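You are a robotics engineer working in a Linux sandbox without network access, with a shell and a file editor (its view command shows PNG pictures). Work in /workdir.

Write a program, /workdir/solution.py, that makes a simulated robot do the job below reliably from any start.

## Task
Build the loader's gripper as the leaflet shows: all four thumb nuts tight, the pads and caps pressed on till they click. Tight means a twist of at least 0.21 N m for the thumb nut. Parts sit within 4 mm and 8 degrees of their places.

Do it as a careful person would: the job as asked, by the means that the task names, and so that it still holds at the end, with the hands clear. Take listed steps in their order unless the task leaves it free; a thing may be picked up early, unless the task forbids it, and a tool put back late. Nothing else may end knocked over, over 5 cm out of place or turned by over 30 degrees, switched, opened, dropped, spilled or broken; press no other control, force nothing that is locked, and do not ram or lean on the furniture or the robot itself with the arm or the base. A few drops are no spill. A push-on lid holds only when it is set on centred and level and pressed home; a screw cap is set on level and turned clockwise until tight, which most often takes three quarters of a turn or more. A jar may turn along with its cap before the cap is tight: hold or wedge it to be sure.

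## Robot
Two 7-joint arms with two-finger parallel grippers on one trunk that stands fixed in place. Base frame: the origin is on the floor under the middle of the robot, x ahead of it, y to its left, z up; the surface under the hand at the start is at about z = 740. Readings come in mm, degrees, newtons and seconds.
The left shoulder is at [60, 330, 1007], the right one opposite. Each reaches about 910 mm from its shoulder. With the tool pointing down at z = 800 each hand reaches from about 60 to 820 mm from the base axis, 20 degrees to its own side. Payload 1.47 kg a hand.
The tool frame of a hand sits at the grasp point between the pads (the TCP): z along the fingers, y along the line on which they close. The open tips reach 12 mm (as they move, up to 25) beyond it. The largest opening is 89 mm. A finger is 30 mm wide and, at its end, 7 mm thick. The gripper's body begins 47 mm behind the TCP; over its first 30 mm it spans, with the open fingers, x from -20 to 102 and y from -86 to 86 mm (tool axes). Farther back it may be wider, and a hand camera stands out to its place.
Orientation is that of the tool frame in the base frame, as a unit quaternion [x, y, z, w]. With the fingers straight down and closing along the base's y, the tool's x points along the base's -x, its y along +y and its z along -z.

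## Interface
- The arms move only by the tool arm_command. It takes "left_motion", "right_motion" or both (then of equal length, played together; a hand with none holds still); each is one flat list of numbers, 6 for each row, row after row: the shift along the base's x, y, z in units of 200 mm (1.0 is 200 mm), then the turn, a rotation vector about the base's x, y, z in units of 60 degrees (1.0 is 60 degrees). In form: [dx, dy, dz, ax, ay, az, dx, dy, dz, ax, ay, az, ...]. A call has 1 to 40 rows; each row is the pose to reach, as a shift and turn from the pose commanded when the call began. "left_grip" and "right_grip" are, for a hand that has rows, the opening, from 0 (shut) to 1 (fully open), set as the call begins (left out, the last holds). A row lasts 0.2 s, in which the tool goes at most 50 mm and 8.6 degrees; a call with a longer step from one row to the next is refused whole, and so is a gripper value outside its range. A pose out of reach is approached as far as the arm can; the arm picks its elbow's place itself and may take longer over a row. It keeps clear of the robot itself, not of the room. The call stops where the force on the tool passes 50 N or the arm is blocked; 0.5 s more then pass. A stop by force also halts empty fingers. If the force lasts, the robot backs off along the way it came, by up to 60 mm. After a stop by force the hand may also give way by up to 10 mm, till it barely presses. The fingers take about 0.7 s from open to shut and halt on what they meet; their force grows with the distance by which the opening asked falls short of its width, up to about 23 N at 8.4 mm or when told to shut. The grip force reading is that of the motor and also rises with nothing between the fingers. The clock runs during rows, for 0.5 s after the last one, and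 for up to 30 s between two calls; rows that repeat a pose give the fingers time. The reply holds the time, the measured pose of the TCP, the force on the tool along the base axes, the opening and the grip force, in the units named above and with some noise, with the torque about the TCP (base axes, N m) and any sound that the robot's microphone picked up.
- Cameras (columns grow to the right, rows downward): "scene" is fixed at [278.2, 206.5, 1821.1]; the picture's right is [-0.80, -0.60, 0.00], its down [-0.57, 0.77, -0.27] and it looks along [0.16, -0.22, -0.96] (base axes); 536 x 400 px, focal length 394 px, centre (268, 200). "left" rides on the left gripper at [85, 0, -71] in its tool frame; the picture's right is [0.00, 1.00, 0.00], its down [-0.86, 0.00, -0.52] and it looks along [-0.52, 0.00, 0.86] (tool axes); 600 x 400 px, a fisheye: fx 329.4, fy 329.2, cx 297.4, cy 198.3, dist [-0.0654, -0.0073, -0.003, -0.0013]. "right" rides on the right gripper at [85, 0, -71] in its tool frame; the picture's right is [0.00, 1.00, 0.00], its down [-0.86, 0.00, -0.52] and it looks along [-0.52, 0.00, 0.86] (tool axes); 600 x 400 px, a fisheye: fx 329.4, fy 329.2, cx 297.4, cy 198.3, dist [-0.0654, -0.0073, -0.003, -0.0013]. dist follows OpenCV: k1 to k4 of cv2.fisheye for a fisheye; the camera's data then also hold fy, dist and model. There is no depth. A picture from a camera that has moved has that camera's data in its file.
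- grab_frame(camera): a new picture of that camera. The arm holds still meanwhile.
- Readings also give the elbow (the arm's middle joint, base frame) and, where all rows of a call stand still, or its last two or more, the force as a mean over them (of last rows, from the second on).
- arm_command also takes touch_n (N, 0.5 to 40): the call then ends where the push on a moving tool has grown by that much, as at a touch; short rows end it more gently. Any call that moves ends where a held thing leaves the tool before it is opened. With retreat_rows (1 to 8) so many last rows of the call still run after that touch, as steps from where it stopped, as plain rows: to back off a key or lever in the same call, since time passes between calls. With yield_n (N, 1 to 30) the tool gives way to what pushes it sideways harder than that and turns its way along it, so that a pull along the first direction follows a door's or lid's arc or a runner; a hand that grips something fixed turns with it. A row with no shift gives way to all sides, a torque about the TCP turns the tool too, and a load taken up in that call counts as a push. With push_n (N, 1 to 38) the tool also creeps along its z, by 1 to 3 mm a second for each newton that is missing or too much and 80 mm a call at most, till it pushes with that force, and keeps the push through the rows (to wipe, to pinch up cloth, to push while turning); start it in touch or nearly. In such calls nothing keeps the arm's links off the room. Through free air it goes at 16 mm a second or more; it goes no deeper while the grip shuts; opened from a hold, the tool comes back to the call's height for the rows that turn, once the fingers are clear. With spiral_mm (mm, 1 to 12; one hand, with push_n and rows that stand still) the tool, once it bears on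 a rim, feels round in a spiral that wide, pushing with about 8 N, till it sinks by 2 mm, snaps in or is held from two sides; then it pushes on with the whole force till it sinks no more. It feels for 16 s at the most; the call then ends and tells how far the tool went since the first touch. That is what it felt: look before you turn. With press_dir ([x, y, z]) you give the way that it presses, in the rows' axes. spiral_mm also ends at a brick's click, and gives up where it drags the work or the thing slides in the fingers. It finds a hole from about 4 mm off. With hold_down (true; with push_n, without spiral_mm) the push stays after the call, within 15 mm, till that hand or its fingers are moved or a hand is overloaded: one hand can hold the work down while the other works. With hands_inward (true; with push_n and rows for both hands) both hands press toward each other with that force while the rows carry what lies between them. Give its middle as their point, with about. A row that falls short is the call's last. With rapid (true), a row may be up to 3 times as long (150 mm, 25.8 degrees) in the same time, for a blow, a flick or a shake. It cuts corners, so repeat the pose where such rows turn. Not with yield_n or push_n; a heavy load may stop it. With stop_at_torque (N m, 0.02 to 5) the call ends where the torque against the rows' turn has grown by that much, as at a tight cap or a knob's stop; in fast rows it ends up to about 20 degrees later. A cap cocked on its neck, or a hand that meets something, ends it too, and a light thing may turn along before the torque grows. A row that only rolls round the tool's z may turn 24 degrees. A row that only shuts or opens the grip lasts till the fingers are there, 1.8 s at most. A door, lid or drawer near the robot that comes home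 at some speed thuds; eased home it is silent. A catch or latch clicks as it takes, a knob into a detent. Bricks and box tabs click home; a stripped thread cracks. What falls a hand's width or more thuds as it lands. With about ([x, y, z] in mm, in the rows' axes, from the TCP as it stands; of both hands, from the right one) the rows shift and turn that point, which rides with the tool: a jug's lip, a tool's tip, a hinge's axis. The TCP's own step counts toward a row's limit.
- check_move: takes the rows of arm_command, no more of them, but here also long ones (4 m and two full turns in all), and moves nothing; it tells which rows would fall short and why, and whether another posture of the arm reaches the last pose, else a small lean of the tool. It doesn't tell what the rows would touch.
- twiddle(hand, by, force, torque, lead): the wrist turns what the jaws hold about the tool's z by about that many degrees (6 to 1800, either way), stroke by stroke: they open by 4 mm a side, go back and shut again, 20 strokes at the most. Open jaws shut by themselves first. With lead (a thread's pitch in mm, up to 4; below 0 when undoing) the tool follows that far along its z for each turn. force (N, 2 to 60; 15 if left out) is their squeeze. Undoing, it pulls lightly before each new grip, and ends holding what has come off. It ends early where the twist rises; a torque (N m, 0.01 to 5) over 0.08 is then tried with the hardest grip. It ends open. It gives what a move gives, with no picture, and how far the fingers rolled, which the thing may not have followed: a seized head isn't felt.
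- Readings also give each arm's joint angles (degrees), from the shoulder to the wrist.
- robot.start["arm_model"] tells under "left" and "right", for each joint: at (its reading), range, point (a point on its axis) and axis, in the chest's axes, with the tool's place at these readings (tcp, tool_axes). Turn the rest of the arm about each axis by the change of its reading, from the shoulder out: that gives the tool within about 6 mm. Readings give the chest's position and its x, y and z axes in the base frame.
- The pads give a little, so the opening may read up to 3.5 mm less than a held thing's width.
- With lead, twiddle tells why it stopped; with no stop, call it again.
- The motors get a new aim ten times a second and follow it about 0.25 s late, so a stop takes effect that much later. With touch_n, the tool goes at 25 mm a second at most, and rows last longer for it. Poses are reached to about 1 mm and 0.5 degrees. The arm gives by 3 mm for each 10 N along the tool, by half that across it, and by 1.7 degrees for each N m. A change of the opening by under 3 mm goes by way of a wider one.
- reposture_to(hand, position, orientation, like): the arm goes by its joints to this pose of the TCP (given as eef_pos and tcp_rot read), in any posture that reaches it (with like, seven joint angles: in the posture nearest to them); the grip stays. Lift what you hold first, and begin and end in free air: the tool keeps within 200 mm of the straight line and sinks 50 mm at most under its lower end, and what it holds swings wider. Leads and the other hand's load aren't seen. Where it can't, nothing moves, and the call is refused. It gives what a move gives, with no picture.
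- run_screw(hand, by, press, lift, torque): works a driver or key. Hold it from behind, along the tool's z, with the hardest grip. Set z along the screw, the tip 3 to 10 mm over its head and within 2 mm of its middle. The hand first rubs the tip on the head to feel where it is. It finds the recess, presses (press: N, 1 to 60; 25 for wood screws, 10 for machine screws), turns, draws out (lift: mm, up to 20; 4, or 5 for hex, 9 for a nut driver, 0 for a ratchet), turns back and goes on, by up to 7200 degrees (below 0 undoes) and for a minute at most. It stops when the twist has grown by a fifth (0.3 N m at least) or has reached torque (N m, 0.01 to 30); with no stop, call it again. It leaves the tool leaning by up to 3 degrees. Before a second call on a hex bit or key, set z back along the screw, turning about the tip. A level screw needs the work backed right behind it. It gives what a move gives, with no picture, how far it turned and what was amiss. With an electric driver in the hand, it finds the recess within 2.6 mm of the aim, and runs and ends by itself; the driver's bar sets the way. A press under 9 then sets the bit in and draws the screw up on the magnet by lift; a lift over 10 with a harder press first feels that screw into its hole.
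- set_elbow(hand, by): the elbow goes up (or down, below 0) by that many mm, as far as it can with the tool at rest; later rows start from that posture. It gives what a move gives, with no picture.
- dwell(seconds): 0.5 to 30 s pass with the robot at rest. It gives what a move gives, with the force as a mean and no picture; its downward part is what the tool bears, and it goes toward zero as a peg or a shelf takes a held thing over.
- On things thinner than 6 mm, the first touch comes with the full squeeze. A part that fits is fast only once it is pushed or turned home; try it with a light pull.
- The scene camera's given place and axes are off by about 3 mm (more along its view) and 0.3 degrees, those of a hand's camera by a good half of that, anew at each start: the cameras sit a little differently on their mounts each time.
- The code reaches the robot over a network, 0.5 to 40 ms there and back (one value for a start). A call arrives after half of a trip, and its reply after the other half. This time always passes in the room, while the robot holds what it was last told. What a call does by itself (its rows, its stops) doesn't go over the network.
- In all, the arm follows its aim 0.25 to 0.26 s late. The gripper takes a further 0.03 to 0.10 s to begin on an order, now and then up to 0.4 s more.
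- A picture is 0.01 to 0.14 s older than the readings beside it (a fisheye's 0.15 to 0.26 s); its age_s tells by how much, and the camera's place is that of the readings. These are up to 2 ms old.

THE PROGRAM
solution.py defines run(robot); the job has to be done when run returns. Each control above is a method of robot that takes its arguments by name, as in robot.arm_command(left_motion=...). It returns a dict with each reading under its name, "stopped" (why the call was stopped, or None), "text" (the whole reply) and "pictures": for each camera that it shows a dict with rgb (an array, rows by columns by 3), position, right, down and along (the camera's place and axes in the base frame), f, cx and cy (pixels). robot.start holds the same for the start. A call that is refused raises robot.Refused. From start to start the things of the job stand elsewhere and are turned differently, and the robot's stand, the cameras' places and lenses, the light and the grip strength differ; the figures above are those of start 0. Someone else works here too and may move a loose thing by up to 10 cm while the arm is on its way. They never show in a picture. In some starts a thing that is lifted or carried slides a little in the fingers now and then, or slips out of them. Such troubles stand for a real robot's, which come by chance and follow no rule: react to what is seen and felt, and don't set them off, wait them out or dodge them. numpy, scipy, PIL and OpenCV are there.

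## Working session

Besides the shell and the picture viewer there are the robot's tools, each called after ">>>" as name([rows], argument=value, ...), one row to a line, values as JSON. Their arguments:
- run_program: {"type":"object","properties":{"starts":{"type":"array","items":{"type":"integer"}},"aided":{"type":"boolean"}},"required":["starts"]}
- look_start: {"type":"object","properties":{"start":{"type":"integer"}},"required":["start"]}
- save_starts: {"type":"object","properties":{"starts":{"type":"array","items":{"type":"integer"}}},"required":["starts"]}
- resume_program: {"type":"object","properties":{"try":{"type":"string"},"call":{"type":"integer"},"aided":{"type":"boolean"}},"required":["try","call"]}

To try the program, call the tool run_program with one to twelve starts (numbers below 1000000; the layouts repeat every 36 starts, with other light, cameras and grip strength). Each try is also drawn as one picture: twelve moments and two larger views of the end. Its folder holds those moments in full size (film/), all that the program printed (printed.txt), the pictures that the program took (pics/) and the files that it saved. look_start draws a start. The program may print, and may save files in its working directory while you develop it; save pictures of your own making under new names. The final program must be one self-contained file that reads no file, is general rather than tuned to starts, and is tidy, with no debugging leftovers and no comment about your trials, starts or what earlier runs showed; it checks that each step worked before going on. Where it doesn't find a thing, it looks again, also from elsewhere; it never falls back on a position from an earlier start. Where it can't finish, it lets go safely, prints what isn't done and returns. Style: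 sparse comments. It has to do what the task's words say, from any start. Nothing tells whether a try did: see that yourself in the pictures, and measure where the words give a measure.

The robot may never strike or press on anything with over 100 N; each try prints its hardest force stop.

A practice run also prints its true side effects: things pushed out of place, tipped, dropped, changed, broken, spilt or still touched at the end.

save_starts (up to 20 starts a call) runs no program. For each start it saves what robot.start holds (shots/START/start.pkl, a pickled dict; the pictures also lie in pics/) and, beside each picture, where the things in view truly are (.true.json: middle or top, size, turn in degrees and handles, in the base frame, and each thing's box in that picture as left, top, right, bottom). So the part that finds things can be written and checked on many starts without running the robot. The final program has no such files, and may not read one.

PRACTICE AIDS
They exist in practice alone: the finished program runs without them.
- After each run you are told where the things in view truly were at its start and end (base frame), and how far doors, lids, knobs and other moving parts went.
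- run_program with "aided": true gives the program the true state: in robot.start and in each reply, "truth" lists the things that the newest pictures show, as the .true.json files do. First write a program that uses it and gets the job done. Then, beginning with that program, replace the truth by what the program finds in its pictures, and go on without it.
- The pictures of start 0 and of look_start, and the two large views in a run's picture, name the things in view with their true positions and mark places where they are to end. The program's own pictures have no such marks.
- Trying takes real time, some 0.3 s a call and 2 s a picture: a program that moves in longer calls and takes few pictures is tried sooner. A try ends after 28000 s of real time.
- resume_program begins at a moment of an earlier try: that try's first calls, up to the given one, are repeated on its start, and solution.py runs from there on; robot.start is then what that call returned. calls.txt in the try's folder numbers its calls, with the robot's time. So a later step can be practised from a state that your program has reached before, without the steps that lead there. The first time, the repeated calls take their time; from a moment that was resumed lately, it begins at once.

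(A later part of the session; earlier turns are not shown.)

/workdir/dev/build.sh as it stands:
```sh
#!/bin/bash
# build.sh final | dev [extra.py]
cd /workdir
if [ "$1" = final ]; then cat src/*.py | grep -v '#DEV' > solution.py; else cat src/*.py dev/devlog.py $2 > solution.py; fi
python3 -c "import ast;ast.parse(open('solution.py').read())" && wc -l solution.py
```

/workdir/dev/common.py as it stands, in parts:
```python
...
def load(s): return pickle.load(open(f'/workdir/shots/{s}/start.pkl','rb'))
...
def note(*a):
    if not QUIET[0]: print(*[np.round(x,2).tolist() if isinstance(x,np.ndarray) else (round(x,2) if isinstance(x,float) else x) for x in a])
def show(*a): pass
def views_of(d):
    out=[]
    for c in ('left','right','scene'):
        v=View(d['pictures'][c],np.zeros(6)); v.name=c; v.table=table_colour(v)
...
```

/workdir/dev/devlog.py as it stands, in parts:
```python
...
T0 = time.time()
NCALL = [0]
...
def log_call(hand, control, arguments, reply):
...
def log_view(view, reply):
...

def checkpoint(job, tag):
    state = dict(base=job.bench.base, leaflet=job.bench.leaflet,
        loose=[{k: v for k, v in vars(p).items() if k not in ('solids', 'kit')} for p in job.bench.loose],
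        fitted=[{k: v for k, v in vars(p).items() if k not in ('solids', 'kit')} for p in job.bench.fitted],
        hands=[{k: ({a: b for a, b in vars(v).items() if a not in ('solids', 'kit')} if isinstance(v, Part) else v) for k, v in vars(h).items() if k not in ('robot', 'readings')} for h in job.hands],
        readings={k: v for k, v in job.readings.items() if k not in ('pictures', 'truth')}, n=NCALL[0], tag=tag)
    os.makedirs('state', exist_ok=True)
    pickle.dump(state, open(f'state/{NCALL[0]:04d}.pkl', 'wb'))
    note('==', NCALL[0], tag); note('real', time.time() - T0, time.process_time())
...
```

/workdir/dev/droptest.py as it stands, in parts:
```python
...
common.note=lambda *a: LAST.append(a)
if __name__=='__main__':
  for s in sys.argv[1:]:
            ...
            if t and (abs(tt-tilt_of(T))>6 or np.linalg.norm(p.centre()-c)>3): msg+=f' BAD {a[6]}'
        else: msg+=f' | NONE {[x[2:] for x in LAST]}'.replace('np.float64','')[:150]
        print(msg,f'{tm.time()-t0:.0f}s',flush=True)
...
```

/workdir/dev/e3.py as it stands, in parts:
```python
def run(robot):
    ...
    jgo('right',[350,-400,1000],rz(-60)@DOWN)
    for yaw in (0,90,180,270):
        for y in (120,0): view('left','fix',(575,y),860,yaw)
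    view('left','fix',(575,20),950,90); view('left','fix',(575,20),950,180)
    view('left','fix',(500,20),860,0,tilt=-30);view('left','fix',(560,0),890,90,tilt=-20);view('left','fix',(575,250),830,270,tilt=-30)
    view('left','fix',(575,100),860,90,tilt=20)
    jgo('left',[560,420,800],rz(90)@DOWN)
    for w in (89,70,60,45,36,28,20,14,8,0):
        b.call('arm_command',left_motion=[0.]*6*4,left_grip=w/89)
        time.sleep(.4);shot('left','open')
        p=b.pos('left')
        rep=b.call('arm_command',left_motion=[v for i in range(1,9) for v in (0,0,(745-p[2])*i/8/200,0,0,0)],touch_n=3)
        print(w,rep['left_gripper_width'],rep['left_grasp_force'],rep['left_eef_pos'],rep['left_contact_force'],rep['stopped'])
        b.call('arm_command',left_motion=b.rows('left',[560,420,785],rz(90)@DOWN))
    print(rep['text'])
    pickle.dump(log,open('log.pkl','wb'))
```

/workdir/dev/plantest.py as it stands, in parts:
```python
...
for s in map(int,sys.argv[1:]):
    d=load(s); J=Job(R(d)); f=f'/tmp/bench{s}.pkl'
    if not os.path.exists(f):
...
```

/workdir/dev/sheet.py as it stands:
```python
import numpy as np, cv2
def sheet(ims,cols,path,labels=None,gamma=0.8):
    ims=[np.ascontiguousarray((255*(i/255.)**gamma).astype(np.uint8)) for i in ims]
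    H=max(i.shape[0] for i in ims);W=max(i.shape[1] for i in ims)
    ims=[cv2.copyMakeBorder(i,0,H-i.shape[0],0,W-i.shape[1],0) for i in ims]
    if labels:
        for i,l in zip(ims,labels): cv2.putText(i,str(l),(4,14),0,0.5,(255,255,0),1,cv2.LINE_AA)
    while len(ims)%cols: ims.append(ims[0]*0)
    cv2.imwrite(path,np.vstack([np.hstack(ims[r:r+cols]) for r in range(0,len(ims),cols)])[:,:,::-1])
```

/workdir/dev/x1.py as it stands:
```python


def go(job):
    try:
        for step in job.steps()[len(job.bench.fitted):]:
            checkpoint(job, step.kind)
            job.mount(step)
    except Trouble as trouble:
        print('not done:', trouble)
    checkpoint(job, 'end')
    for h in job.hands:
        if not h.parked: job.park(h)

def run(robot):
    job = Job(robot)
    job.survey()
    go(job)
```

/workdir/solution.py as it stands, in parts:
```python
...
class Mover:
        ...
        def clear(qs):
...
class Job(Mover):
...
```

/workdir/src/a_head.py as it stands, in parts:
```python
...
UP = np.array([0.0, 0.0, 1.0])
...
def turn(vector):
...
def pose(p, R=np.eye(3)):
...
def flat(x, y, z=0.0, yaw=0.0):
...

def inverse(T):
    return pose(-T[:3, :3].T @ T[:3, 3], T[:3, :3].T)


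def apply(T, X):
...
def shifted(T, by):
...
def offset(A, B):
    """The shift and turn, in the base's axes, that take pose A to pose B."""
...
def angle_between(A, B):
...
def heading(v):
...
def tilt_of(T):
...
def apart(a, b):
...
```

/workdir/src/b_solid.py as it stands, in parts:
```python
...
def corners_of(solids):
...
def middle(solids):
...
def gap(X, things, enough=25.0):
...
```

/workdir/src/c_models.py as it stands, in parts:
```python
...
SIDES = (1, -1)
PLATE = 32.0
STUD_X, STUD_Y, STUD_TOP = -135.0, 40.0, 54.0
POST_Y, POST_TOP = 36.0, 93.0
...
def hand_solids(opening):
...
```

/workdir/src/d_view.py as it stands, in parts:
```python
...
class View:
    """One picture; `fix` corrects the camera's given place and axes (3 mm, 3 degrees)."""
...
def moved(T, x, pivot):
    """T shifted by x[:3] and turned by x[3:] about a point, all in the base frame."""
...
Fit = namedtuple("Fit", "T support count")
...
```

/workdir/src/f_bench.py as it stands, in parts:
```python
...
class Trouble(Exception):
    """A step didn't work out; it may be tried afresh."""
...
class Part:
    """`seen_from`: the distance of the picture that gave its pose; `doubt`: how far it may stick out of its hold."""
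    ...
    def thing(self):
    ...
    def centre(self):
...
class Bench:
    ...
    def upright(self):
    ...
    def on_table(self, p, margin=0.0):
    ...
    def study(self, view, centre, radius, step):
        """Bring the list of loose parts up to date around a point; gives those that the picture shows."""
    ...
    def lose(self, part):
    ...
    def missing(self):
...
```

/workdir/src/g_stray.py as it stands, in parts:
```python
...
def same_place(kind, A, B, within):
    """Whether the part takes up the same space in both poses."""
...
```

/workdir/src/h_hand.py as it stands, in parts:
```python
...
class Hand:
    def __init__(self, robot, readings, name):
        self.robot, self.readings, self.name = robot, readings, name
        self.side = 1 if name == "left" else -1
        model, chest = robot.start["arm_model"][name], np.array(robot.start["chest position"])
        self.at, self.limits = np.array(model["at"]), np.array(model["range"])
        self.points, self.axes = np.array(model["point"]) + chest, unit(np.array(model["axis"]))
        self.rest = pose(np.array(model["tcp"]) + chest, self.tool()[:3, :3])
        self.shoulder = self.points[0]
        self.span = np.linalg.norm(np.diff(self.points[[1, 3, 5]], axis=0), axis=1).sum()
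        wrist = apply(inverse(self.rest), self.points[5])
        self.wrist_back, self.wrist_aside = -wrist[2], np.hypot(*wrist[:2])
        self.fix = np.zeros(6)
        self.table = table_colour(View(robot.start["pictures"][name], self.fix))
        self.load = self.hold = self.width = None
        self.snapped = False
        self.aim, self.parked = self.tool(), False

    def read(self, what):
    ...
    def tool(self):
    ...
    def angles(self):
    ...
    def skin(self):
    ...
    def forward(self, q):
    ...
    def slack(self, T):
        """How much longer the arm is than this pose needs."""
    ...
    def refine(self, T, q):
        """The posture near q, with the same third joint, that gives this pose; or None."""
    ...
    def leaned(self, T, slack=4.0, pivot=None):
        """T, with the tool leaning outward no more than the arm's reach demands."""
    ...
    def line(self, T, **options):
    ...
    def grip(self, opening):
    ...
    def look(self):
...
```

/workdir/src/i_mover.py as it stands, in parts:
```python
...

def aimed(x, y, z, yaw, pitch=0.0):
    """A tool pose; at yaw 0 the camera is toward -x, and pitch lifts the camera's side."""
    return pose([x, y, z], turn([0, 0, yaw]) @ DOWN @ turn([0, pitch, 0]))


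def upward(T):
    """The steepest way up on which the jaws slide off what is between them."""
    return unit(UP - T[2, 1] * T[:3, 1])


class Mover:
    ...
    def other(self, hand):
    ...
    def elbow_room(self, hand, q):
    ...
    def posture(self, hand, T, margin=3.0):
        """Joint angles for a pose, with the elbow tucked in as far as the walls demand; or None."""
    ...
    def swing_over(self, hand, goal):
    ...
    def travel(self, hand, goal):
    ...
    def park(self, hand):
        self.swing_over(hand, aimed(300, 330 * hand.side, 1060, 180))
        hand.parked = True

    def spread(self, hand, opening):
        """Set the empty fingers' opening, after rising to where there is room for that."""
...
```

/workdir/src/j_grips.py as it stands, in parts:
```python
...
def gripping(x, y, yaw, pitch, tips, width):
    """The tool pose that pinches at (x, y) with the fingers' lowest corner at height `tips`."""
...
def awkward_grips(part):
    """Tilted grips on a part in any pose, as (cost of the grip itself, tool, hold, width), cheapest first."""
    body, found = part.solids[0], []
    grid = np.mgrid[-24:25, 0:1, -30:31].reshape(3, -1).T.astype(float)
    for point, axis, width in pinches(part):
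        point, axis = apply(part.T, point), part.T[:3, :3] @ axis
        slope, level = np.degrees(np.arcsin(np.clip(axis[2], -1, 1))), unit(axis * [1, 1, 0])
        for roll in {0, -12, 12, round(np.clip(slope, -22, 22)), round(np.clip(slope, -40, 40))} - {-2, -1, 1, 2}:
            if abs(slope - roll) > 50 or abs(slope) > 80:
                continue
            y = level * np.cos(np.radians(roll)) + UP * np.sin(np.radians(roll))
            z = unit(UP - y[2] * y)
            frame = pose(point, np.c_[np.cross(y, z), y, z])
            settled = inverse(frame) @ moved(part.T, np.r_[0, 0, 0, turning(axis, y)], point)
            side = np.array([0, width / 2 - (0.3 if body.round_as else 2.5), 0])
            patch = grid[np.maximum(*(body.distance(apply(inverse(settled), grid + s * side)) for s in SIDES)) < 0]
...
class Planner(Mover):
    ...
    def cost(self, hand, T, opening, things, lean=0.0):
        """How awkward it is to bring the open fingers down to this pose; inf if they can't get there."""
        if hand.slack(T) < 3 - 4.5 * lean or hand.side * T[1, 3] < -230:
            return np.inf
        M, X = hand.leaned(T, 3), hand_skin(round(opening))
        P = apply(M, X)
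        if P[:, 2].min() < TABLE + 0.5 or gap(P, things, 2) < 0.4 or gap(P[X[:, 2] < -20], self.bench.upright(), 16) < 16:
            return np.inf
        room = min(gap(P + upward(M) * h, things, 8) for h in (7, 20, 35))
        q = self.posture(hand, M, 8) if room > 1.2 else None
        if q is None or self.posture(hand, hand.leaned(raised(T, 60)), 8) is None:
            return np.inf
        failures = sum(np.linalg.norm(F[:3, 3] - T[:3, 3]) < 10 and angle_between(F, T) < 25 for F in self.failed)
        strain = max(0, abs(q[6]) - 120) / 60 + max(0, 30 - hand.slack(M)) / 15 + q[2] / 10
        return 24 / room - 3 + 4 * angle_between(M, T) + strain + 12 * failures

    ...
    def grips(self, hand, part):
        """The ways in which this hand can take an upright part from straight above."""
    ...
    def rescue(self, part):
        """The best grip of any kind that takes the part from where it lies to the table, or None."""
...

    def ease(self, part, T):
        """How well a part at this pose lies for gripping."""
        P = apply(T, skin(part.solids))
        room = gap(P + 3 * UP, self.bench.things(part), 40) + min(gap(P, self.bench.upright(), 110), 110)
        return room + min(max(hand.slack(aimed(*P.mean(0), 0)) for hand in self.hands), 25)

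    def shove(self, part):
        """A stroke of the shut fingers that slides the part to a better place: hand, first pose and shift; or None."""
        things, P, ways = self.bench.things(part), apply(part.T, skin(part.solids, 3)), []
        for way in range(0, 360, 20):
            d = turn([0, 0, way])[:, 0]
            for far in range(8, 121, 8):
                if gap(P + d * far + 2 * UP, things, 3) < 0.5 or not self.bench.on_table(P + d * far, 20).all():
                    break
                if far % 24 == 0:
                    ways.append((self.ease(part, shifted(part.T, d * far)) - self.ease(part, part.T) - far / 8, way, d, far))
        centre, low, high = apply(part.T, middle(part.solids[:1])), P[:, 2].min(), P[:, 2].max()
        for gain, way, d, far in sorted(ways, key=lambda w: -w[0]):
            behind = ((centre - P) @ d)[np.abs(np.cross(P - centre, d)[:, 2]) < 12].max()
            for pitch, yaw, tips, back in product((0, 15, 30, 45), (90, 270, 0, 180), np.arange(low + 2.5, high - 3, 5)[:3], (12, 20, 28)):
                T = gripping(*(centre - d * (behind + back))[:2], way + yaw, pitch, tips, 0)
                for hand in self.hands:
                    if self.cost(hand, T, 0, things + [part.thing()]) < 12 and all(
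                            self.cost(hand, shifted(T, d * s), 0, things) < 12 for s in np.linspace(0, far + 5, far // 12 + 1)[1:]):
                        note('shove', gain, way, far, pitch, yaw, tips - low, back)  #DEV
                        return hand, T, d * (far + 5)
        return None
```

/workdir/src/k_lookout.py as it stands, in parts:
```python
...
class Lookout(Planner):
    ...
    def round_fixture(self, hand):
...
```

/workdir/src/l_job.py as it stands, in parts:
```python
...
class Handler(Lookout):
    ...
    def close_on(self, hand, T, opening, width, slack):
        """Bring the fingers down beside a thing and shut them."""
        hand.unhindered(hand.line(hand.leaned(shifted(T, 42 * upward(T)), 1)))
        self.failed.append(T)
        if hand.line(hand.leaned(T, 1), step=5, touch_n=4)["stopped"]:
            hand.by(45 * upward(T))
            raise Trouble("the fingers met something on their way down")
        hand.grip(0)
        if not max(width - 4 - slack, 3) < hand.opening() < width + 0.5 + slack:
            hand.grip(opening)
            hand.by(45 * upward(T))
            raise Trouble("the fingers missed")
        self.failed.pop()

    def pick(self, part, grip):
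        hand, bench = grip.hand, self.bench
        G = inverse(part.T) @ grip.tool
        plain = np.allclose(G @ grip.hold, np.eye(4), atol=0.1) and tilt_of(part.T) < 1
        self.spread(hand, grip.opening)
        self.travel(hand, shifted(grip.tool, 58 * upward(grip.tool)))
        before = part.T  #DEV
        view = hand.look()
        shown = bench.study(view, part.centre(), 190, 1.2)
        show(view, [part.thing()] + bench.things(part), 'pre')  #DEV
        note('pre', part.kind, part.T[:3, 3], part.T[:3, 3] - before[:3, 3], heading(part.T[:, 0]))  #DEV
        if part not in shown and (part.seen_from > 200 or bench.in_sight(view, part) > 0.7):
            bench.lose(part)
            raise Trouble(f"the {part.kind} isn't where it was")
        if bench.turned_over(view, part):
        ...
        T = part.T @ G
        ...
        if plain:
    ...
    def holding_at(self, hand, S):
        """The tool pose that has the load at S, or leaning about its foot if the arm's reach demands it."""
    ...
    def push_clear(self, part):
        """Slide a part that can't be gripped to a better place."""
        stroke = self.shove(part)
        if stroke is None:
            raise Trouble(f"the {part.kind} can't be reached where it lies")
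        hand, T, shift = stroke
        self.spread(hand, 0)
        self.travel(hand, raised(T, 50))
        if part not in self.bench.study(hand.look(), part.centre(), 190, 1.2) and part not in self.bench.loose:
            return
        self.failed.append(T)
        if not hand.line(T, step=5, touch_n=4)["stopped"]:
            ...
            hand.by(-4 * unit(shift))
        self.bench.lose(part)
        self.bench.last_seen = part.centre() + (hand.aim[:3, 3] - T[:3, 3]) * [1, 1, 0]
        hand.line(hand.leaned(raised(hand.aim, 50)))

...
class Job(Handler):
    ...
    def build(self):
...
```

```bash
cd /workdir; python3 - <<'EOF'
s=open('dev/devlog.py').read()
a=s.index('def checkpoint')
s=s[:a]+'''def _part(p):
    return {k: v for k, v in vars(p).items() if k not in ('solids', 'kit')}
def _view(v):
    d = {k: x for k, x in vars(v).items() if k not in ('rgb', 'tone', 'covers')}
    d['jpg'] = cv2.imencode('.png', v.rgb)[1].tobytes()
    return d
def checkpoint(job, tag):
    b = job.bench
    state = dict(base=b.base, leaflet=b.leaflet, loose=[_part(p) for p in b.loose], fitted=[_part(p) for p in b.fitted],
        pictures=[_view(v) for v in b.pictures], last_seen=b.last_seen,
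        hands=[{k: (_part(v) if isinstance(v, Part) else v) for k, v in vars(h).items() if k not in ('robot', 'readings')} for h in job.hands],
        readings={k: v for k, v in job.readings.items() if k not in ('pictures', 'truth')}, n=NCALL[0], tag=tag)
    os.makedirs('state', exist_ok=True)
    pickle.dump(state, open(f'state/{NCALL[0]:04d}.pkl', 'wb'))
    note('==', NCALL[0], tag, 'real', time.time() - T0, 'cpu', time.process_time())
def restore(robot, state):
    def part(d):
        p = Part(d['kind'], d['T']); vars(p).update(d); return p
    def view(d):
        v = View.__new__(View); vars(v).update(d)
        v.rgb = cv2.imdecode(np.frombuffer(d['jpg'], np.uint8), 1)
        v.tone = cv2.GaussianBlur(np.sqrt(v.rgb.astype(np.float32) + 8), (0, 0), 0.7)
        v.covers = [(hand_solids(88.5), v.tool)]
        return v
    job = Job.__new__(Job); job.robot, job.readings, job.failed = robot, dict(state['readings']), []
    job.bench = b = Bench.__new__(Bench); b.base, b.leaflet = state['base'], state['leaflet']
    b.loose, b.fitted = [part(d) for d in state['loose']], [part(d) for d in state['fitted']]
    b.pictures, b.last_seen = [view(d) for d in state['pictures']], state['last_seen']
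    job.hands = []
    for d in state['hands']:
        h = Hand.__new__(Hand); vars(h).update(d); h.robot, h.readings = robot, job.readings
        if h.load: h.load = part(h.load)
        job.hands.append(h)
    NCALL[0] = state['n']
    return job
_run = run
def run(robot):
    try:
        _run(robot)
    except Exception:
        import traceback
        note(traceback.format_exc())
        raise
    finally:
        note('END real', time.time() - T0, 'cpu', time.process_time())
'''
open('dev/devlog.py','w').write(s)
s=open('dev/common.py').read()
s=s.replace("def show(*a): pass","def show(*a): pass\ndef checkpoint(*a): pass\ndef log_call(*a): pass\ndef log_view(*a): pass")
open('dev/common.py','w').write(s)
EOF
rm dev/x1.py; ls /tmp/bench*.pkl | wc -l; cat runs/013_start6/calls.txt | head -5; head -c 1500 runs/013_start6/log.txt; python3 - <<'EOF'
import pickle
d=pickle.load(open('/workdir/shots/8/start.pkl','rb'))
print({k:v for k,v in d.items() if k not in('pictures','text','truth')})
EOF
```

```text
20
1 8.3 s reposture_to
2 10.0 s reposture_to
3 10.6 s grab_frame
4 13.2 s reposture_to
5 13.7 s grab_frame
base [625.31, 24.13, 740.0] -89.88
  #1 t=8.3 r repo {} -> [289.3, -359.9, 1060.3] F [0.8, 0.4, -0.3] M [0.02, 0.04, -0.03] w 88.7 j3/7 [0.4, -7.6]  
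  #2 t=10.0 l repo {} -> [625.2, 73.9, 890.2] F [1.0, -0.5, -0.4] M [0.0, 0.0, 0.0] w 88.6 j3/7 [0.2, -134.9]  
  #3 look left [624.84, 74.15, 890.09]
  #4 t=13.2 l repo {} -> [625.2, 74.3, 889.7] F [0.2, -0.1, 0.3] M [0.03, 0.01, 0.02] w 88.6 j3/7 [0.8, -44.8]  
  #5 look left [625.46, 74.24, 890.16]
  #6 t=16.2 l repo {} -> [625.1, 74.2, 889.7] F [0.4, -0.7, 0.4] M [0.01, 0.0, -0.03] w 88.6 j3/7 [-1.3, 44.6]  
  #7 look left [625.31, 74.57, 889.92]
  #8 t=19.3 l repo {} -> [624.9, 74.4, 890.1] F [0.5, -0.2, 0.3] M [0.02, 0.0, 0.01] w 88.6 j3/7 [-2.3, 134.1]  
  #9 look left [625.03, 74.64, 890.33]
  #10 t=23.5 l repo {} -> [290.2, 360.1, 1059.9] F [0.5, 0.1, 0.6] M [0.03, 0.02, -0.01] w 88.6 j3/7 [-0.3, -7.0]  
  #11 t=27.1 r repo {} -> [625.9, 4.3, 889.8] F [-0.5, -0.1, -0.1] M [-0.01, 0.06, 0.0] w 88.7 j3/7 [-1.6, 134.2]  
  #12 look right [625.48, 4.48, 889.7]
  #13 t=30.3 r repo {} -> [625.7, 4.0, 890.2] F [-0.6, -0.3, 0.3] M [0.0, 0.01, 0.03] w 88.7 j3/7 [1.1, 45.1]  
  #14 look right [624.83, 4.35, 889.67]
  #15 t=33.4 r repo {} -> [625.7, 4.2, 890.1] F [0.5, 0.4, -0.4] M [0.04, 0.0, 0.01] w 88.7 j3/7 [2.5, -44.1]  
  #16 look right [625.23, 4.63, 889.52]
  #17 t=36.5 r repo {} -> [625.5, 4.5, 889.9] F [-0.4, 1.1, -0.2] M [-0.01, 0.0, 0.0] w 88.7 j3/7 [0.8, -134.6]  
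  #18 look right [624.6, 4.69, 889.6]
calibrated [-0.4{'stopped': None, 't': 0.0, 'left_eef_pos': [414.1, 206.5, 1054.4], 'left_tcp_rot': [0.0, 1.0, 0.0, 0.0], 'left_contact_force': [0.3, 0.8, -0.5], 'left_torque': [-0.02, 0.01, -0.02], 'left_gripper_width': 88.8, 'left_grasp_force': 0.0, 'left_joint angles': [76.0, -30.9, -44.2, 121.9, -21.2, 81.9, -140.8], 'left_elbow': [63.8, 452.7, 1277.3], 'right_eef_pos': [373.4, -118.5, 1114.0], 'right_tcp_rot': [0.0, 1.0, 0.0, 0.0], 'right_contact_force': [-0.3, -0.6, -0.5], 'right_torque': [0.01, 0.01, 0.0], 'right_gripper_width': 88.8, 'right_grasp_force': 0.0, 'right_joint angles': [54.5, -19.6, -16.3, 111.6, -5.4, 87.3, -140.7], 'right_elbow': [43.0, -379.8, 1297.2], 'chest position': [-0.0, -0.0, 1007.0], 'chest axes': [[1.0, -0.0002, 0.0], [0.0002, 1.0, 0.0], [0.0, 0.0, 1.0]], 'arm_model': {'left': {'at': [75.97, -30.93, -44.25, 121.88, -21.24, 81.94, -140.81], 'range': [[-175.0, 175.0], [-116.0, 118.0], [-175.0, 175.0], [-3.0, 181.0], [-175.0, 175.0], [-95.0, 178.0], [-175.0, 175.0]], 'point': [[60.0, 330.0, 0.0], [60.0, 330.0, 0.0], [23.5, 476.1, 251.3], [66.8, 453.7, 270.7], [355.2, 254.7, 294.1], [355.2, 254.7, 294.1], [414.1, 206.6, 197.1]], 'axis': [[0.0, 0.0, -1.0], [0.9702, 0.2425, 0.0], [0.1246, -0.4986, -0.8578], [0.5498, 0.7544, -0.3586], [-0.7672, 0.6259, 0.1403], [0.6321, 0.7749, 0.0001], [0.0, -0.0001, 1.0]], 'slides': [False, False, False, False, False, False, False], 'tcp': [414.1, 206.7, 47.3], 'tool_axes': [[-1.0, 0.0003, 0.0], [0.0003, 1.0, 0.0001], [0.0, 0.0001, -1.0]]}, 'right': {'at': [54.48, -19.59, -16.32, 111.57, -5.4, 87.31, -140.69], 'range': [[-175.0, 175.0], [-116.0, 118.0], [-175.0, 175.0], [-3.0, 181.0], [-175.0, 175.0], [-95.0, 178.0], [-175.0, 175.0]], 'point': [[60.0, -330.0, 0.0], [60.0, -330.0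, 0.0], [2.9, -410.0, 276.0], [42.5, -379.9, 292.9], [314.7, -166.5, 353.8], [314.7, -166.5, 353.8], [373.4, -118.3, 256.8]], 'axis': [[0.0, 0.0, 1.0], [-0.8139, 0.581, 0.0], [-0.1948, -0.2729, 0.9421], [-0.6273, 0.7731, 0.0942], [0.7728, 0.6329, -0.0472], [-0.6335, 0.7737, 0.0003], [-0.0004, 0.0, -1.0]], 'slides': [False, False, False, False, False, False, False], 'tcp': [373.4, -118.3, 107.0], 'tool_axes': [[-1.0, 0.0, 0.0004], [0.0, 1.0, 0.0], [-0.0004, 0.0, -1.0]]}}}
```

```bash
cd /workdir; rm dev/plantest.py; cat > dev/dry.py <<'EOF'
# kinematic dry run of the whole job without pictures: dry.py START...
from common import *
import common, time as tm, traceback
G=vars(common)
class Rob:
    class Refused(Exception): pass
    def __init__(s,d): s.start=d; s.calls=0; s.rows=0
    def set(s,h,q,w=None):
        T=h.forward(q)[0]; n=h.name
        r={'stopped':None,n+'_eef_pos':T[:3,3].tolist(),n+'_tcp_rot':Rotation.from_matrix(T[:3,:3]).as_quat().tolist(),n+'_joint angles':list(q)}
        if w is not None: r[n+'_gripper_width']=w
        s.calls+=1
        return r
    def reposture_to(s,hand,position,orientation,like): return s.set(s.job.hands[hand=='right'],np.array(like))
    def twiddle(s,hand,**k):
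        h=s.job.hands[hand=='right']; r=s.set(h,h.angles(),36); r['stopped']='twist'; return r
    def arm_command(s,**k):
        n='left' if 'left_motion' in k else 'right'; h=s.job.hands[n=='right']
        rows=np.reshape(k[n+'_motion'],(-1,6))*[200,200,200,60,60,60]; q=h.angles(); T0=h.tool(); prev=T0
        assert len(rows)<=40
        for row in rows:
            T=moved(T0,row,T0[:3,3]); d=offset(prev,T); prev=T; s.rows+=1
            assert np.linalg.norm(d[:3])<=50 and np.linalg.norm(d[3:])<=8.6,('long row',d)
            q2=h.refine(T,q)
            if q2 is None or (q2<h.limits[:,0]).any() or (q2>h.limits[:,1]).any(): OUT.append(f'SHORT {n[0]} {T[:3,3].round()} slack {h.slack(T):.0f} {None if q2 is None else q2.round()}')
            if q2 is not None: q=q2
            if s.job.elbow_room(h,q)<-3: OUT.append(f'ELBOW {s.job.elbow_room(h,q):.0f}')
        w=None
        if n+'_grip' in k: w=max(k[n+'_grip']*89,s.want)
        return s.set(h,q,w)
class Dry(Job):
    def close_on(s,hand,T,opening,width,slack):
        s.robot.want=width-2; super().close_on(hand,T,opening,width,slack); s.robot.want=0
    def sink(s,hand,S,marks,by,touch): hand.line(s.holding_at(hand,S))
    def press(s,*a): pass
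    def hunt(s,kind):
        if kind in s.bench.missing() and s.lost is not None:
            p=s.lost; s.lost=None; s.bench.loose.append(p)
    def push_clear(s,part):
        r=s.shove(part); OUT.append(f'shove {part.kind} {r and (r[0].name,r[2].round(),round(180-tilt_of(r[1])))}')
        super().push_clear(part); part.T=shifted(part.T,r[2]*(1-12/np.linalg.norm(r[2]))); s.lost=part
    def set_down(s,hand,finishers=()):
        part=hand.load; a=part.T[:2,3].round(); t=180-tilt_of(hand.aim); super().set_down(hand,finishers); s.lost=part if part.doubt else None
        OUT.append(f'{part.kind}:{hand.name[0]}{t:.0f}deg {a}->{part.T[:2,3].round()}')
    def carry(s,hand,goal):
        r=super().carry(hand,goal)
        if not r: OUT.append(f'swing {hand.load.kind}')
        return r
class V:
    def __init__(s,h): s.tool=h.tool(); s.name=h.name
Hand.look=lambda h: V(h)
def fake():
    G['fit']=lambda views,solids,T,*a,**k: Fit(T,1.0,100)
    Bench.study=lambda b,*a: list(b.loose); Bench.turned_over=lambda *a: False; Bench.seated=lambda *a: True; Bench.refit_levers=lambda *a: None
def _note(*a):
    if a[0]=='TROUBLE': OUT.append('TROUBLE '+str(a[1]))
    if a[0]=='choose' and a[5]>8: OUT.append(f'{a[1]} cost {a[5]:.0f}')
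G['note']=_note
OUT=[]
def setup(s):
    d=load(s); R=Rob(d); R.want=0; J=R.job=Dry(R); J.lost=None
    B=J.bench=Bench.__new__(Bench); B.base,B.leaflet,L=pickle.load(open(f'/tmp/bench{s}.pkl','rb')); B.loose=[]; B.fitted=[]; B.pictures=[]; B.last_seen=None
    return J,B,R,L
fake()
if __name__=='__main__':
  for s in map(int,sys.argv[1:]):
    J,B,R,L=setup(s); OUT.clear(); t0=tm.process_time()
    try:
        for hand in sorted(J.hands,key=lambda h:h.side*h.aim[1,3]):
            v=J.round_fixture(hand)
            if len(v)<4: OUT.append(f'{hand.name} {len(v)} views')
        B.loose=[Part(*x) for x in L]
        if B.missing(): OUT.append(f'missing {B.missing()}')
        J.build()
    except Exception: OUT.append(traceback.format_exc()[-700:])
    seen=[]; [seen.append(o) for o in OUT if o not in seen]
    print(s,B.base[:2,3].round(),f'{tm.process_time()-t0:.0f}s calls {R.calls} rows {R.rows}',seen[:14],flush=True)
EOF
cd dev; export OMP_NUM_THREADS=1 OPENBLAS_NUM_THREADS=1; (timeout 550 python3 dry.py 0 8 > /tmp/d0.txt 2>&1 &) ; timeout 550 python3 dry.py 5 > /tmp/d1.txt 2>&1; sleep 5; cat /tmp/d0.txt /tmp/d1.txt
```

```text
The gripper is built.
0 [575. -25.] 122s calls 324 rows 666 []
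The gripper is built.
5 [623. -76.] 141s calls 349 rows 713 ['spacer sleeve:r30deg [ 852. -422.]->[ 703. -355.]', "shove cover plate ('right', array([-51., -87.,   0.]), 45)"]
```

```bash
cd /workdir/dev; export OMP_NUM_THREADS=1 OPENBLAS_NUM_THREADS=1; timeout 500 python3 -c "
import cProfile,pstats,sys
sys.argv=['dry.py','14']
cProfile.run(open('dry.py').read(),'/tmp/p.prof')
pstats.Stats('/tmp/p.prof').sort_stats('cumtime').print_stats(28)
" 2>&1 | cut -c1-150 | grep -v '^$'; cat /tmp/d0.txt
```

```text
Stopped: the cover plate can't be fitted: None.
Not fitted: cover plate, thumb nut, thumb nut, port cap, port cap, jaw pad, jaw pad
14 [677. -27.] 225s calls 313 rows 794 ['flanged bush:l15deg [800. 210.]->[728. 333.]', 'spacer sleeve:r8deg [ 779. -220.]->[517. -27.]', "shove cover
Mon Dec 21 23:17:17 2026    /tmp/p.prof
         45378292 function calls (45355971 primitive calls) in 234.065 seconds
   Ordered by: cumulative time
   List reduced from 2527 to 28 due to restriction <28>
   ncalls  tottime  percall  cumtime  percall filename:lineno(function)
    413/1    0.016    0.000  234.095  234.095 {built-in method builtins.exec}
        1    0.000    0.000  229.529  229.529 /workdir/src/l_job.py:312(build)
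       13    0.001    0.000  229.115   17.624 /workdir/src/l_job.py:279(mount)
       28    0.007    0.000  229.110    8.182 /workdir/src/l_job.py:239(attempt)
       28    0.006    0.000  121.307    4.332 /workdir/src/l_job.py:11(choose)
   168875    1.237    0.000  104.398    0.001 /workdir/src/j_grips.py:84(cost)
311607/305793    0.549    0.000   96.857    0.000 {built-in method builtins.min}
       16    1.914    0.120   71.461    4.466 /workdir/src/j_grips.py:116(rescue)
    54920    0.380    0.000   67.705    0.001 /workdir/src/j_grips.py:100(opened)
   219680    0.639    0.000   66.961    0.000 /workdir/src/j_grips.py:103(<genexpr>)
    30728    0.227    0.000   66.343    0.002 /workdir/src/b_solid.py:125(gap)
    30884   12.750    0.000   65.824    0.002 /workdir/src/b_solid.py:112(distances)
       98    0.002    0.000   46.459    0.474 /workdir/src/i_mover.py:102(travel)
       14    0.002    0.000   42.060    3.004 <string>:39(push_clear)
       28    0.349    0.012   35.461    1.266 /workdir/src/j_grips.py:185(shove)
  4656933   33.621    0.000   33.621    0.000 {method 'reduce' of 'numpy.ufunc' objects}
     4518    0.063    0.000   33.149    0.007 /workdir/src/i_mover.py:28(posture)
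       78    0.027    0.000   31.234    0.400 /workdir/src/j_grips.py:105(grips)
       16    2.612    0.163   29.901    1.869 /workdir/src/j_grips.py:47(awkward_grips)
  1348672   26.021    0.000   26.976    0.000 /workdir/src/a_head.py:40(apply)
       95    0.011    0.000   26.446    0.278 /workdir/src/i_mover.py:69(swing_over)
       95    0.014    0.000   26.204    0.276 /workdir/src/i_mover.py:43(route)
   239539    6.623    0.000   25.950    0.000 /workdir/src/h_hand.py:57(slack)
     5421    3.578    0.001   24.915    0.005 /workdir/src/h_hand.py:70(refine)
     8996    0.402    0.000   24.684    0.003 /workdir/src/j_grips.py:92(<genexpr>)
       14    0.002    0.000   24.243    1.732 /workdir/src/l_job.py:133(push_clear)
     4518    0.309    0.000   24.207    0.005 /workdir/src/h_hand.py:82(joints)
       14    0.001    0.000   23.760    1.697 /workdir/src/k_lookout.py:45(round_fixture)
The gripper is built.
0 [575. -25.] 122s calls 324 rows 666 []
Stopped: the thumb nut can't be fitted: the left arm has no free way.
Not fitted: thumb nut, flanged bush, flanged bush, finger lever, finger lever, toggle link, toggle link, spacer sleeve, spacer sleeve, cover plate, thumb nut, thumb nut, port cap, port cap, jaw pad, jaw pad
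8 [472.  73.] 223s calls 60 rows 95 ['TROUBLE the left arm has no free way']
```

```bash
cd /workdir/dev; export OMP_NUM_THREADS=1 OPENBLAS_NUM_THREADS=1; cat > t.py <<'EOF'
from dry import *
for s in (5,14,19):
    J,B,R,L=setup(s); B.loose=[Part(*x) for x in L]
    p=next(p for p in B.loose if p.kind=='cover plate')
    F=inverse(B.base)
    print(s,B.base[:2,3].round(),'cover',p.T[:2,3].round(),round(heading(p.T[:,0])),'fix',(F@p.T)[:2,3].round(),[round(h.slack(aimed(*p.T[:3,3],0))) for h in J.hands])
    print('  near',[(q.kind,q.centre()[:2].round()) for q in B.loose if q is not p and apart(q.centre(),p.centre())<200])
    B.loose=[q for q in B.loose if q.kind in('cover plate','thumb nut','port cap','jaw pad')]
    G['note']=print
    r=J.shove(p); print(r and (r[0].name,r[1][:3,3],r[2]))
    print(J.rescue(p))
EOF
timeout 500 python3 t.py 2>&1 | cut -c1-300
cat > t2.py <<'EOF'
from dry import *
J,B,R,L=setup(8)
for hand in sorted(J.hands,key=lambda h:h.side*h.aim[1,3]): J.round_fixture(hand)
B.loose=[Part(*x) for x in L]
o=Job.route
def route(s,hand,goal):
    try: return o(s,hand,goal)
    except Trouble:
        print(hand.name,hand.aim[:3,3].round(),hand.angles().round(),'goal',goal[:3,3].round(),heading(-goal[:3,0]),s.posture(hand,hand.leaned(goal),1),s.elbow_room(hand,hand.angles()),hand.load)
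        pickle.dump((hand.name,hand.angles(),goal),open('/tmp/r.pkl','wb'))
        raise SystemExit
Job.route=route
J.build()
EOF
timeout 500 python3 t2.py 2>&1 | cut -c1-300
```

```text
5 [623. -76.] cover [ 801. -264.] -2 fix [189. 178.] [-225, -19]
  near [('spacer sleeve', array([ 716., -260.])), ('spacer sleeve', array([ 852., -422.]))]
shove 73.30111577770992 240 96 45 0 2.5 12
('right', array([ 829.29435314, -215.49745392,  770.4721825 ]), array([-50.5       , -87.46856578,   0.        ]))
None
14 [677. -27.] cover [804. -35.] -177 fix [  7. 127.] [-104, -76]
  near [('spacer sleeve', array([ 779., -220.]))]
shove 27.635817535545314 240 48 45 270 2.5 20
('left', array([831.67084481,  35.24414087, 770.4721825 ]), array([-26.5      , -45.8993464,   0.       ]))
None
19 [626.  23.] cover [ 891. -291.] -19 fix [314. 264.] [-313, -107]
  near [('spacer sleeve', array([ 769., -224.])), ('thumb nut', array([ 741., -407.]))]
shove 3.7983966948477246 260 72 45 270 2.5 12
('right', array([ 891.45185389, -223.47435735,  770.4721825 ]), array([-13.37090968, -75.83019698,   0.        ]))
None
left [511. 117. 905.] [ 29.   8.   0. 119. -12.  51.  81.] goal [ 273. -228.  846.] -0.0 [ 6.90783245e+01  3.14878665e+01  0.00000000e+00  9.41527608e+01
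 -4.21863275e-03  5.43712667e+01 -1.10936186e+02] 36.0 None
```

```bash
cd /workdir; python3 - <<'EOF'
import re
s=open('src/j_grips.py').read()
s=s.replace("if hand.slack(T) < 3 - 4.5 * lean or hand.side * T[1, 3] < -230:","if hand.slack(T) < 3 - 4.5 * lean or hand.side * T[1, 3] < -240 or apart(T[:3, 3], self.other(hand).home[:3, 3]) < 200:")
open('src/j_grips.py','w').write(s)
s=open('src/i_mover.py').read()
s=s.replace("self.swing_over(hand, aimed(300, 330 * hand.side, 1060, 180))","self.swing_over(hand, hand.home)")
a=s.index('def aimed'); b=s.index('def upward')
aimed=s[a:b]; s=s[:a]+s[b:]
open('src/i_mover.py','w').write(s)
s=open('src/a_head.py').read()
s=s.replace("def inverse(T):",aimed+"def inverse(T):")
open('src/a_head.py','w').write(s)
s=open('src/h_hand.py').read()
s=s.replace("        self.fix = np.zeros(6)\n","        self.home, self.fix = aimed(300, 330 * self.side, 1060, 180), np.zeros(6)\n")
open('src/h_hand.py','w').write(s)
EOF
cd dev; export OMP_NUM_THREADS=1 OPENBLAS_NUM_THREADS=1; cat > t.py <<'EOF'
from dry import *
for s in (14,19):
    J,B,R,L=setup(s); B.loose=[Part(*x) for x in L]
    p=next(p for p in B.loose if p.kind=='cover plate')
    B.loose=[q for q in B.loose if q.kind in('cover plate','thumb nut','port cap','jaw pad')]
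    print([(q.kind,q.centre()[:2].round()) for q in B.loose])
    G['note']=print
    for i in range(6):
        print(p.T[:2,3].round(),[len(J.grips(h,p)) for h in J.hands],J.rescue(p) is not None)
        r=J.shove(p)
        if r is None: break
        p.T=shifted(p.T,r[2]*(1-8/np.linalg.norm(r[2])))
EOF
(timeout 500 python3 dry.py 8 > /tmp/d0.txt 2>&1 &); timeout 500 python3 t.py 2>&1 | cut -c1-400; cat /tmp/d0.txt
```

```text
[('cover plate', array([804., -35.])), ('jaw pad', array([ 763., -289.])), ('port cap', array([557., 389.])), ('port cap', array([569., -95.])), ('thumb nut', array([ 684., -335.])), ('thumb nut', array([ 603., -288.])), ('thumb nut', array([ 711., -389.])), ('jaw pad', array([ 469., -448.])), ('thumb nut', array([ 847., -280.])), ('thumb nut', array([467.,  89.]))]
[804. -35.] [0, 0] False
shove 27.635817535545314 240 48 45 270 2.5 20
[781. -74.] [0, 0] False
shove 1.8981284820494295 280 96 15 270 2.5 12
[ 798. -165.] [0, 0] False
shove 15.594799575066205 220 24 30 0 2.5 12
[ 781. -179.] [0, 0] False
shove 5.859060281089995 260 24 15 270 2.5 12
[ 778. -200.] [0, 0] False
shove -5.132091631469805 280 24 15 270 2.5 12
[ 781. -220.] [0, 0] False
shove -4.50780401111669 100 24 15 90 2.5 12
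[('cover plate', array([ 891., -291.])), ('port cap', array([483., 204.])), ('port cap', array([714., 293.])), ('thumb nut', array([ 509., -176.])), ('thumb nut', array([ 604., -196.])), ('jaw pad', array([ 421., -234.])), ('thumb nut', array([ 479., -449.])), ('jaw pad', array([715.,  41.])), ('thumb nut', array([ 741., -407.]))]
[ 891. -291.] [0, 0] False
shove 3.7983966948477246 260 72 45 270 2.5 12
[ 879. -359.] [0, 0] False
shove 84.0505625687556 160 120 45 0 2.5 12
[ 769. -319.] [0, 6] True
shove 20.20164186264526 120 24 15 90 2.5 12
[ 758. -301.] [0, 6] True
shove -2.473419986161929 100 24 0 90 2.5 12
[ 755. -280.] [0, 6] True
shove -3.0 100 24 0 90 2.5 12
[ 751. -259.] [0, 6] True
shove -3.0 180 24 15 0 2.5 12
```

View /workdir/shots/14/pics/000_scene.png

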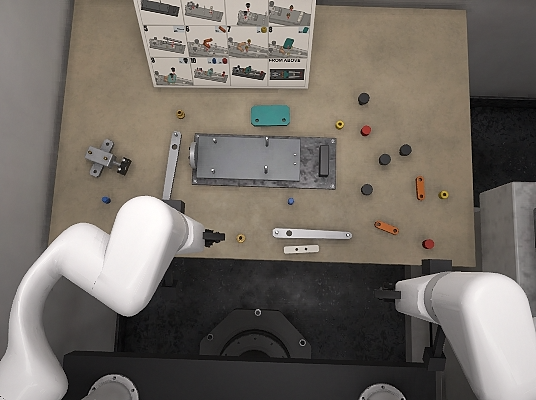

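```bash
cd /workdir; python3 - <<'EOF'
s=open('src/j_grips.py').read()
a=s.index('    def ease(')
s=s[:a]+'''    def ease(self, part, T):
        """How well a part at this pose lies for gripping."""
        P, yaw = apply(T, skin(part.solids)), heading(T[:, 0]) + part.kit.grips[0][2]
        room = gap(P + 3 * UP, self.bench.things(part), 40) + min(gap(P, self.bench.upright(), 110), 110)
        reach = max(hand.slack(aimed(*P.mean(0), yaw, pitch)) for hand in self.hands for pitch in (-35, 0, 35))
        return room + 2 * min(reach, 25)

    def strokes(self, part):
        """Pushes that would slide and swing the part over free table: gain, point of contact, direction, length, end pose."""
        things, X, ease = self.bench.things(part), skin(part.solids, 3), self.ease(part, part.T)
        P, centre = apply(part.T, X), middle(part.solids[:1])
        gyration = np.mean(np.sum((X - centre) ** 2, axis=1)) / 2
        for way, share in product(range(0, 360, 20), (0, -0.45, 0.45, -0.75, 0.75) if part.kit.period else (0,)):
            d, T = turn([0, 0, way])[:, 0], part.T
            aside = np.cross(P - apply(T, centre), d)[:, 2]
            line = P[np.abs(aside - share * np.abs(aside).max()) < 4]
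            if not len(line):
                continue
            contact = line[(line @ d).argmin()]
            for far in range(8, 121, 8):
                at = contact + d * (far - 8)
                lever = at - apply(T, centre)
                T = moved(T, np.r_[8 * d, 0, 0, np.degrees(8 * np.cross(lever, d)[2] / (gyration + lever @ lever)) * bool(share)], at)
                Q = apply(T, X[::3])
                if gap(Q + 2 * UP, things, 3) < 0.5 or not self.bench.on_table(Q, 20).all() or angle_between(T, part.T) > 60:
                    break
                if far % 24 == 0:
                    yield self.ease(part, T) - ease - far / 8, contact, d, far, T

    def shove(self, part):
        """A stroke of the shut fingers that takes the part to a better place: hand, first pose, shift, the part's end pose."""
        things, heights = self.bench.things(part), apply(part.T, corners_of(part.solids))[:, 2]
        for gain, contact, d, far, end in sorted(self.strokes(part), key=lambda stroke: -stroke[0])[:80]:
            for pitch, yaw, tips, back in product((0, 15, 30, 45), (90, 270, 0, 180),
                                                  np.arange(heights.min() + 2.5, heights.max() - 3, 5)[:3], (14, 21, 28)):
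                T, shift = gripping(*(contact - d * back)[:2], heading(d) + yaw, pitch, tips, 0), d * (far + 5)
                for hand in self.hands:
                    if self.cost(hand, T, 0, things + [part.thing()]) < 12 and all(
                            self.cost(hand, shifted(T, shift * s), 0, things) < 12 for s in np.linspace(1, 0, far // 12, False)):
                        note('shove', gain, heading(d), far, pitch, yaw, tips, back, heading(end[:, 0]) - heading(part.T[:, 0]))  #DEV
                        return hand, T, shift, end
        raise Trouble(f"the {part.kind} can't be reached where it lies")
'''
s=s.replace("for roll in {0, -12, 12, round(","for roll in {0, -5, 5, -12, 12, round(")
open('src/j_grips.py','w').write(s)
s=open('src/l_job.py').read()
s=s.replace('''        stroke = self.shove(part)
        if stroke is None:
            raise Trouble(f"the {part.kind} can't be reached where it lies")
        hand, T, shift = stroke
''','''        hand, T, shift, end = self.shove(part)
''')
s=s.replace('''        if part not in self.bench.study(hand.look(), part.centre(), 190, 1.2) and part not in self.bench.loose:
            return
''','''        before = part.T
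        self.bench.study(hand.look(), part.centre(), 190, 1.2)
        if part not in self.bench.loose or not same_place(part.kind, before, part.T, 3):
            return
''')
s=s.replace('''        self.bench.lose(part)
        self.bench.last_seen = part.centre() + (hand.aim[:3, 3] - T[:3, 3]) * [1, 1, 0]
''','''            part.T = end
        self.bench.lose(part)
''')
open('src/l_job.py','w').write(s)
s=open('dev/dry.py').read()
a=s.index("        r=s.shove(part); OUT"); b=s.index("    def set_down")
s=s[:a]+"        a=part.T; super().push_clear(part); s.lost=part; OUT.append(f'shove {part.kind} {a[:2,3].round()}->{part.T[:2,3].round()} {angle_between(a,part.T):.0f}deg')\n"+s[b:]
s=s.replace("OUT.append(f'{a[1]} cost {a[5]:.0f}')","OUT.append(f'{a[1]} cost {a[5]:.0f}')")
open('dev/dry.py','w').write(s)
EOF
cd dev; export OMP_NUM_THREADS=1 OPENBLAS_NUM_THREADS=1; cat > t.py <<'EOF'
from dry import *
for s in (5,14,19):
    J,B,R,L=setup(s); B.loose=[Part(*x) for x in L]
    p=next(p for p in B.loose if p.kind=='cover plate')
    B.loose=[q for q in B.loose if q.kind in('cover plate','thumb nut','port cap','jaw pad')]
    B.fitted=[Part('finger lever',B.base@flat(0,k*POST_Y,42,-k*4.95)) for k in SIDES]+[Part('air cylinder',B.base@flat(STUD_X,0,PLATE))]
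    G['note']=lambda *a: print('   ',[round(x,1) if not isinstance(x,str) else x for x in a])
    for i in range(6):
        t0=tm.time(); g=J.rescue(p)
        print(s,p.T[:2,3].round(),round(heading(p.T[:,0])),[len(J.grips(h,p)) for h in J.hands],g and (round(g.cost),g.hand.name,g.tool[2,:3].round(2)),round(tm.time()-t0))
        if g: break
        r=J.shove(p); p.T=r[3]
EOF
timeout 500 python3 t.py 2>&1 | sed 's/np.float64//g' | cut -c1-400; cat /tmp/d0.txt
```

```text
5 [ 801. -264.] -2 [0, 0] (7, 'right', array([-0.  , -0.09, -1.  ])) 5
14 [804. -35.] -177 [0, 0] None 4
    ['shove', (97.5), -80.0, 96, 30, 270, (742.5), 14, 328.3]
14 [ 794. -120.] 151 [0, 0] (8, 'right', array([ 0.37,  0.  , -0.93])) 5
19 [ 891. -291.] -19 [0, 0] None 4
    ['shove', (181.7), 180.0, 48, 45, 0, (742.5), 14, -36.0]
19 [ 860. -282.] -55 [0, 0] (7, 'right', array([ 0.5 ,  0.  , -0.87])) 3
```

```bash
cd /workdir; python3 - <<'EOF'
s=open('src/l_job.py').read()
s=s.replace('''        self.failed.append(T)
        if hand.line(hand.leaned(T, 1), step=5, touch_n=4)["stopped"]:''','''        if hand.line(hand.leaned(T, 1), step=5, touch_n=4)["stopped"]:''')
s=s.replace('''            raise Trouble("the fingers missed")
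        self.failed.pop()
''','''            raise Trouble("the fingers missed")
''')
s=s.replace('''        self.spread(hand, grip.opening)
        self.travel(hand, shifted(grip.tool''','''        self.failed.append(grip.tool)
        self.spread(hand, grip.opening)
        self.travel(hand, shifted(grip.tool''')
s=s.replace('''        bench.lose(part)
        if plain:''','''        self.failed.pop()
        bench.lose(part)
        if plain:''')
open('src/l_job.py','w').write(s)
EOF
dev/build.sh dev; cat /tmp/d0.txt; pkill -f dry.py; cd dev; export OMP_NUM_THREADS=1 OPENBLAS_NUM_THREADS=1; (nohup python3 dry.py 8 14 19 1 9 10 11 18 2 3 > /tmp/d0.txt 2>&1 &) ; (nohup python3 dry.py 4 6 7 12 13 15 16 17 5 > /tmp/d1.txt 2>&1 &)
```

```text
2025 solution.py
```

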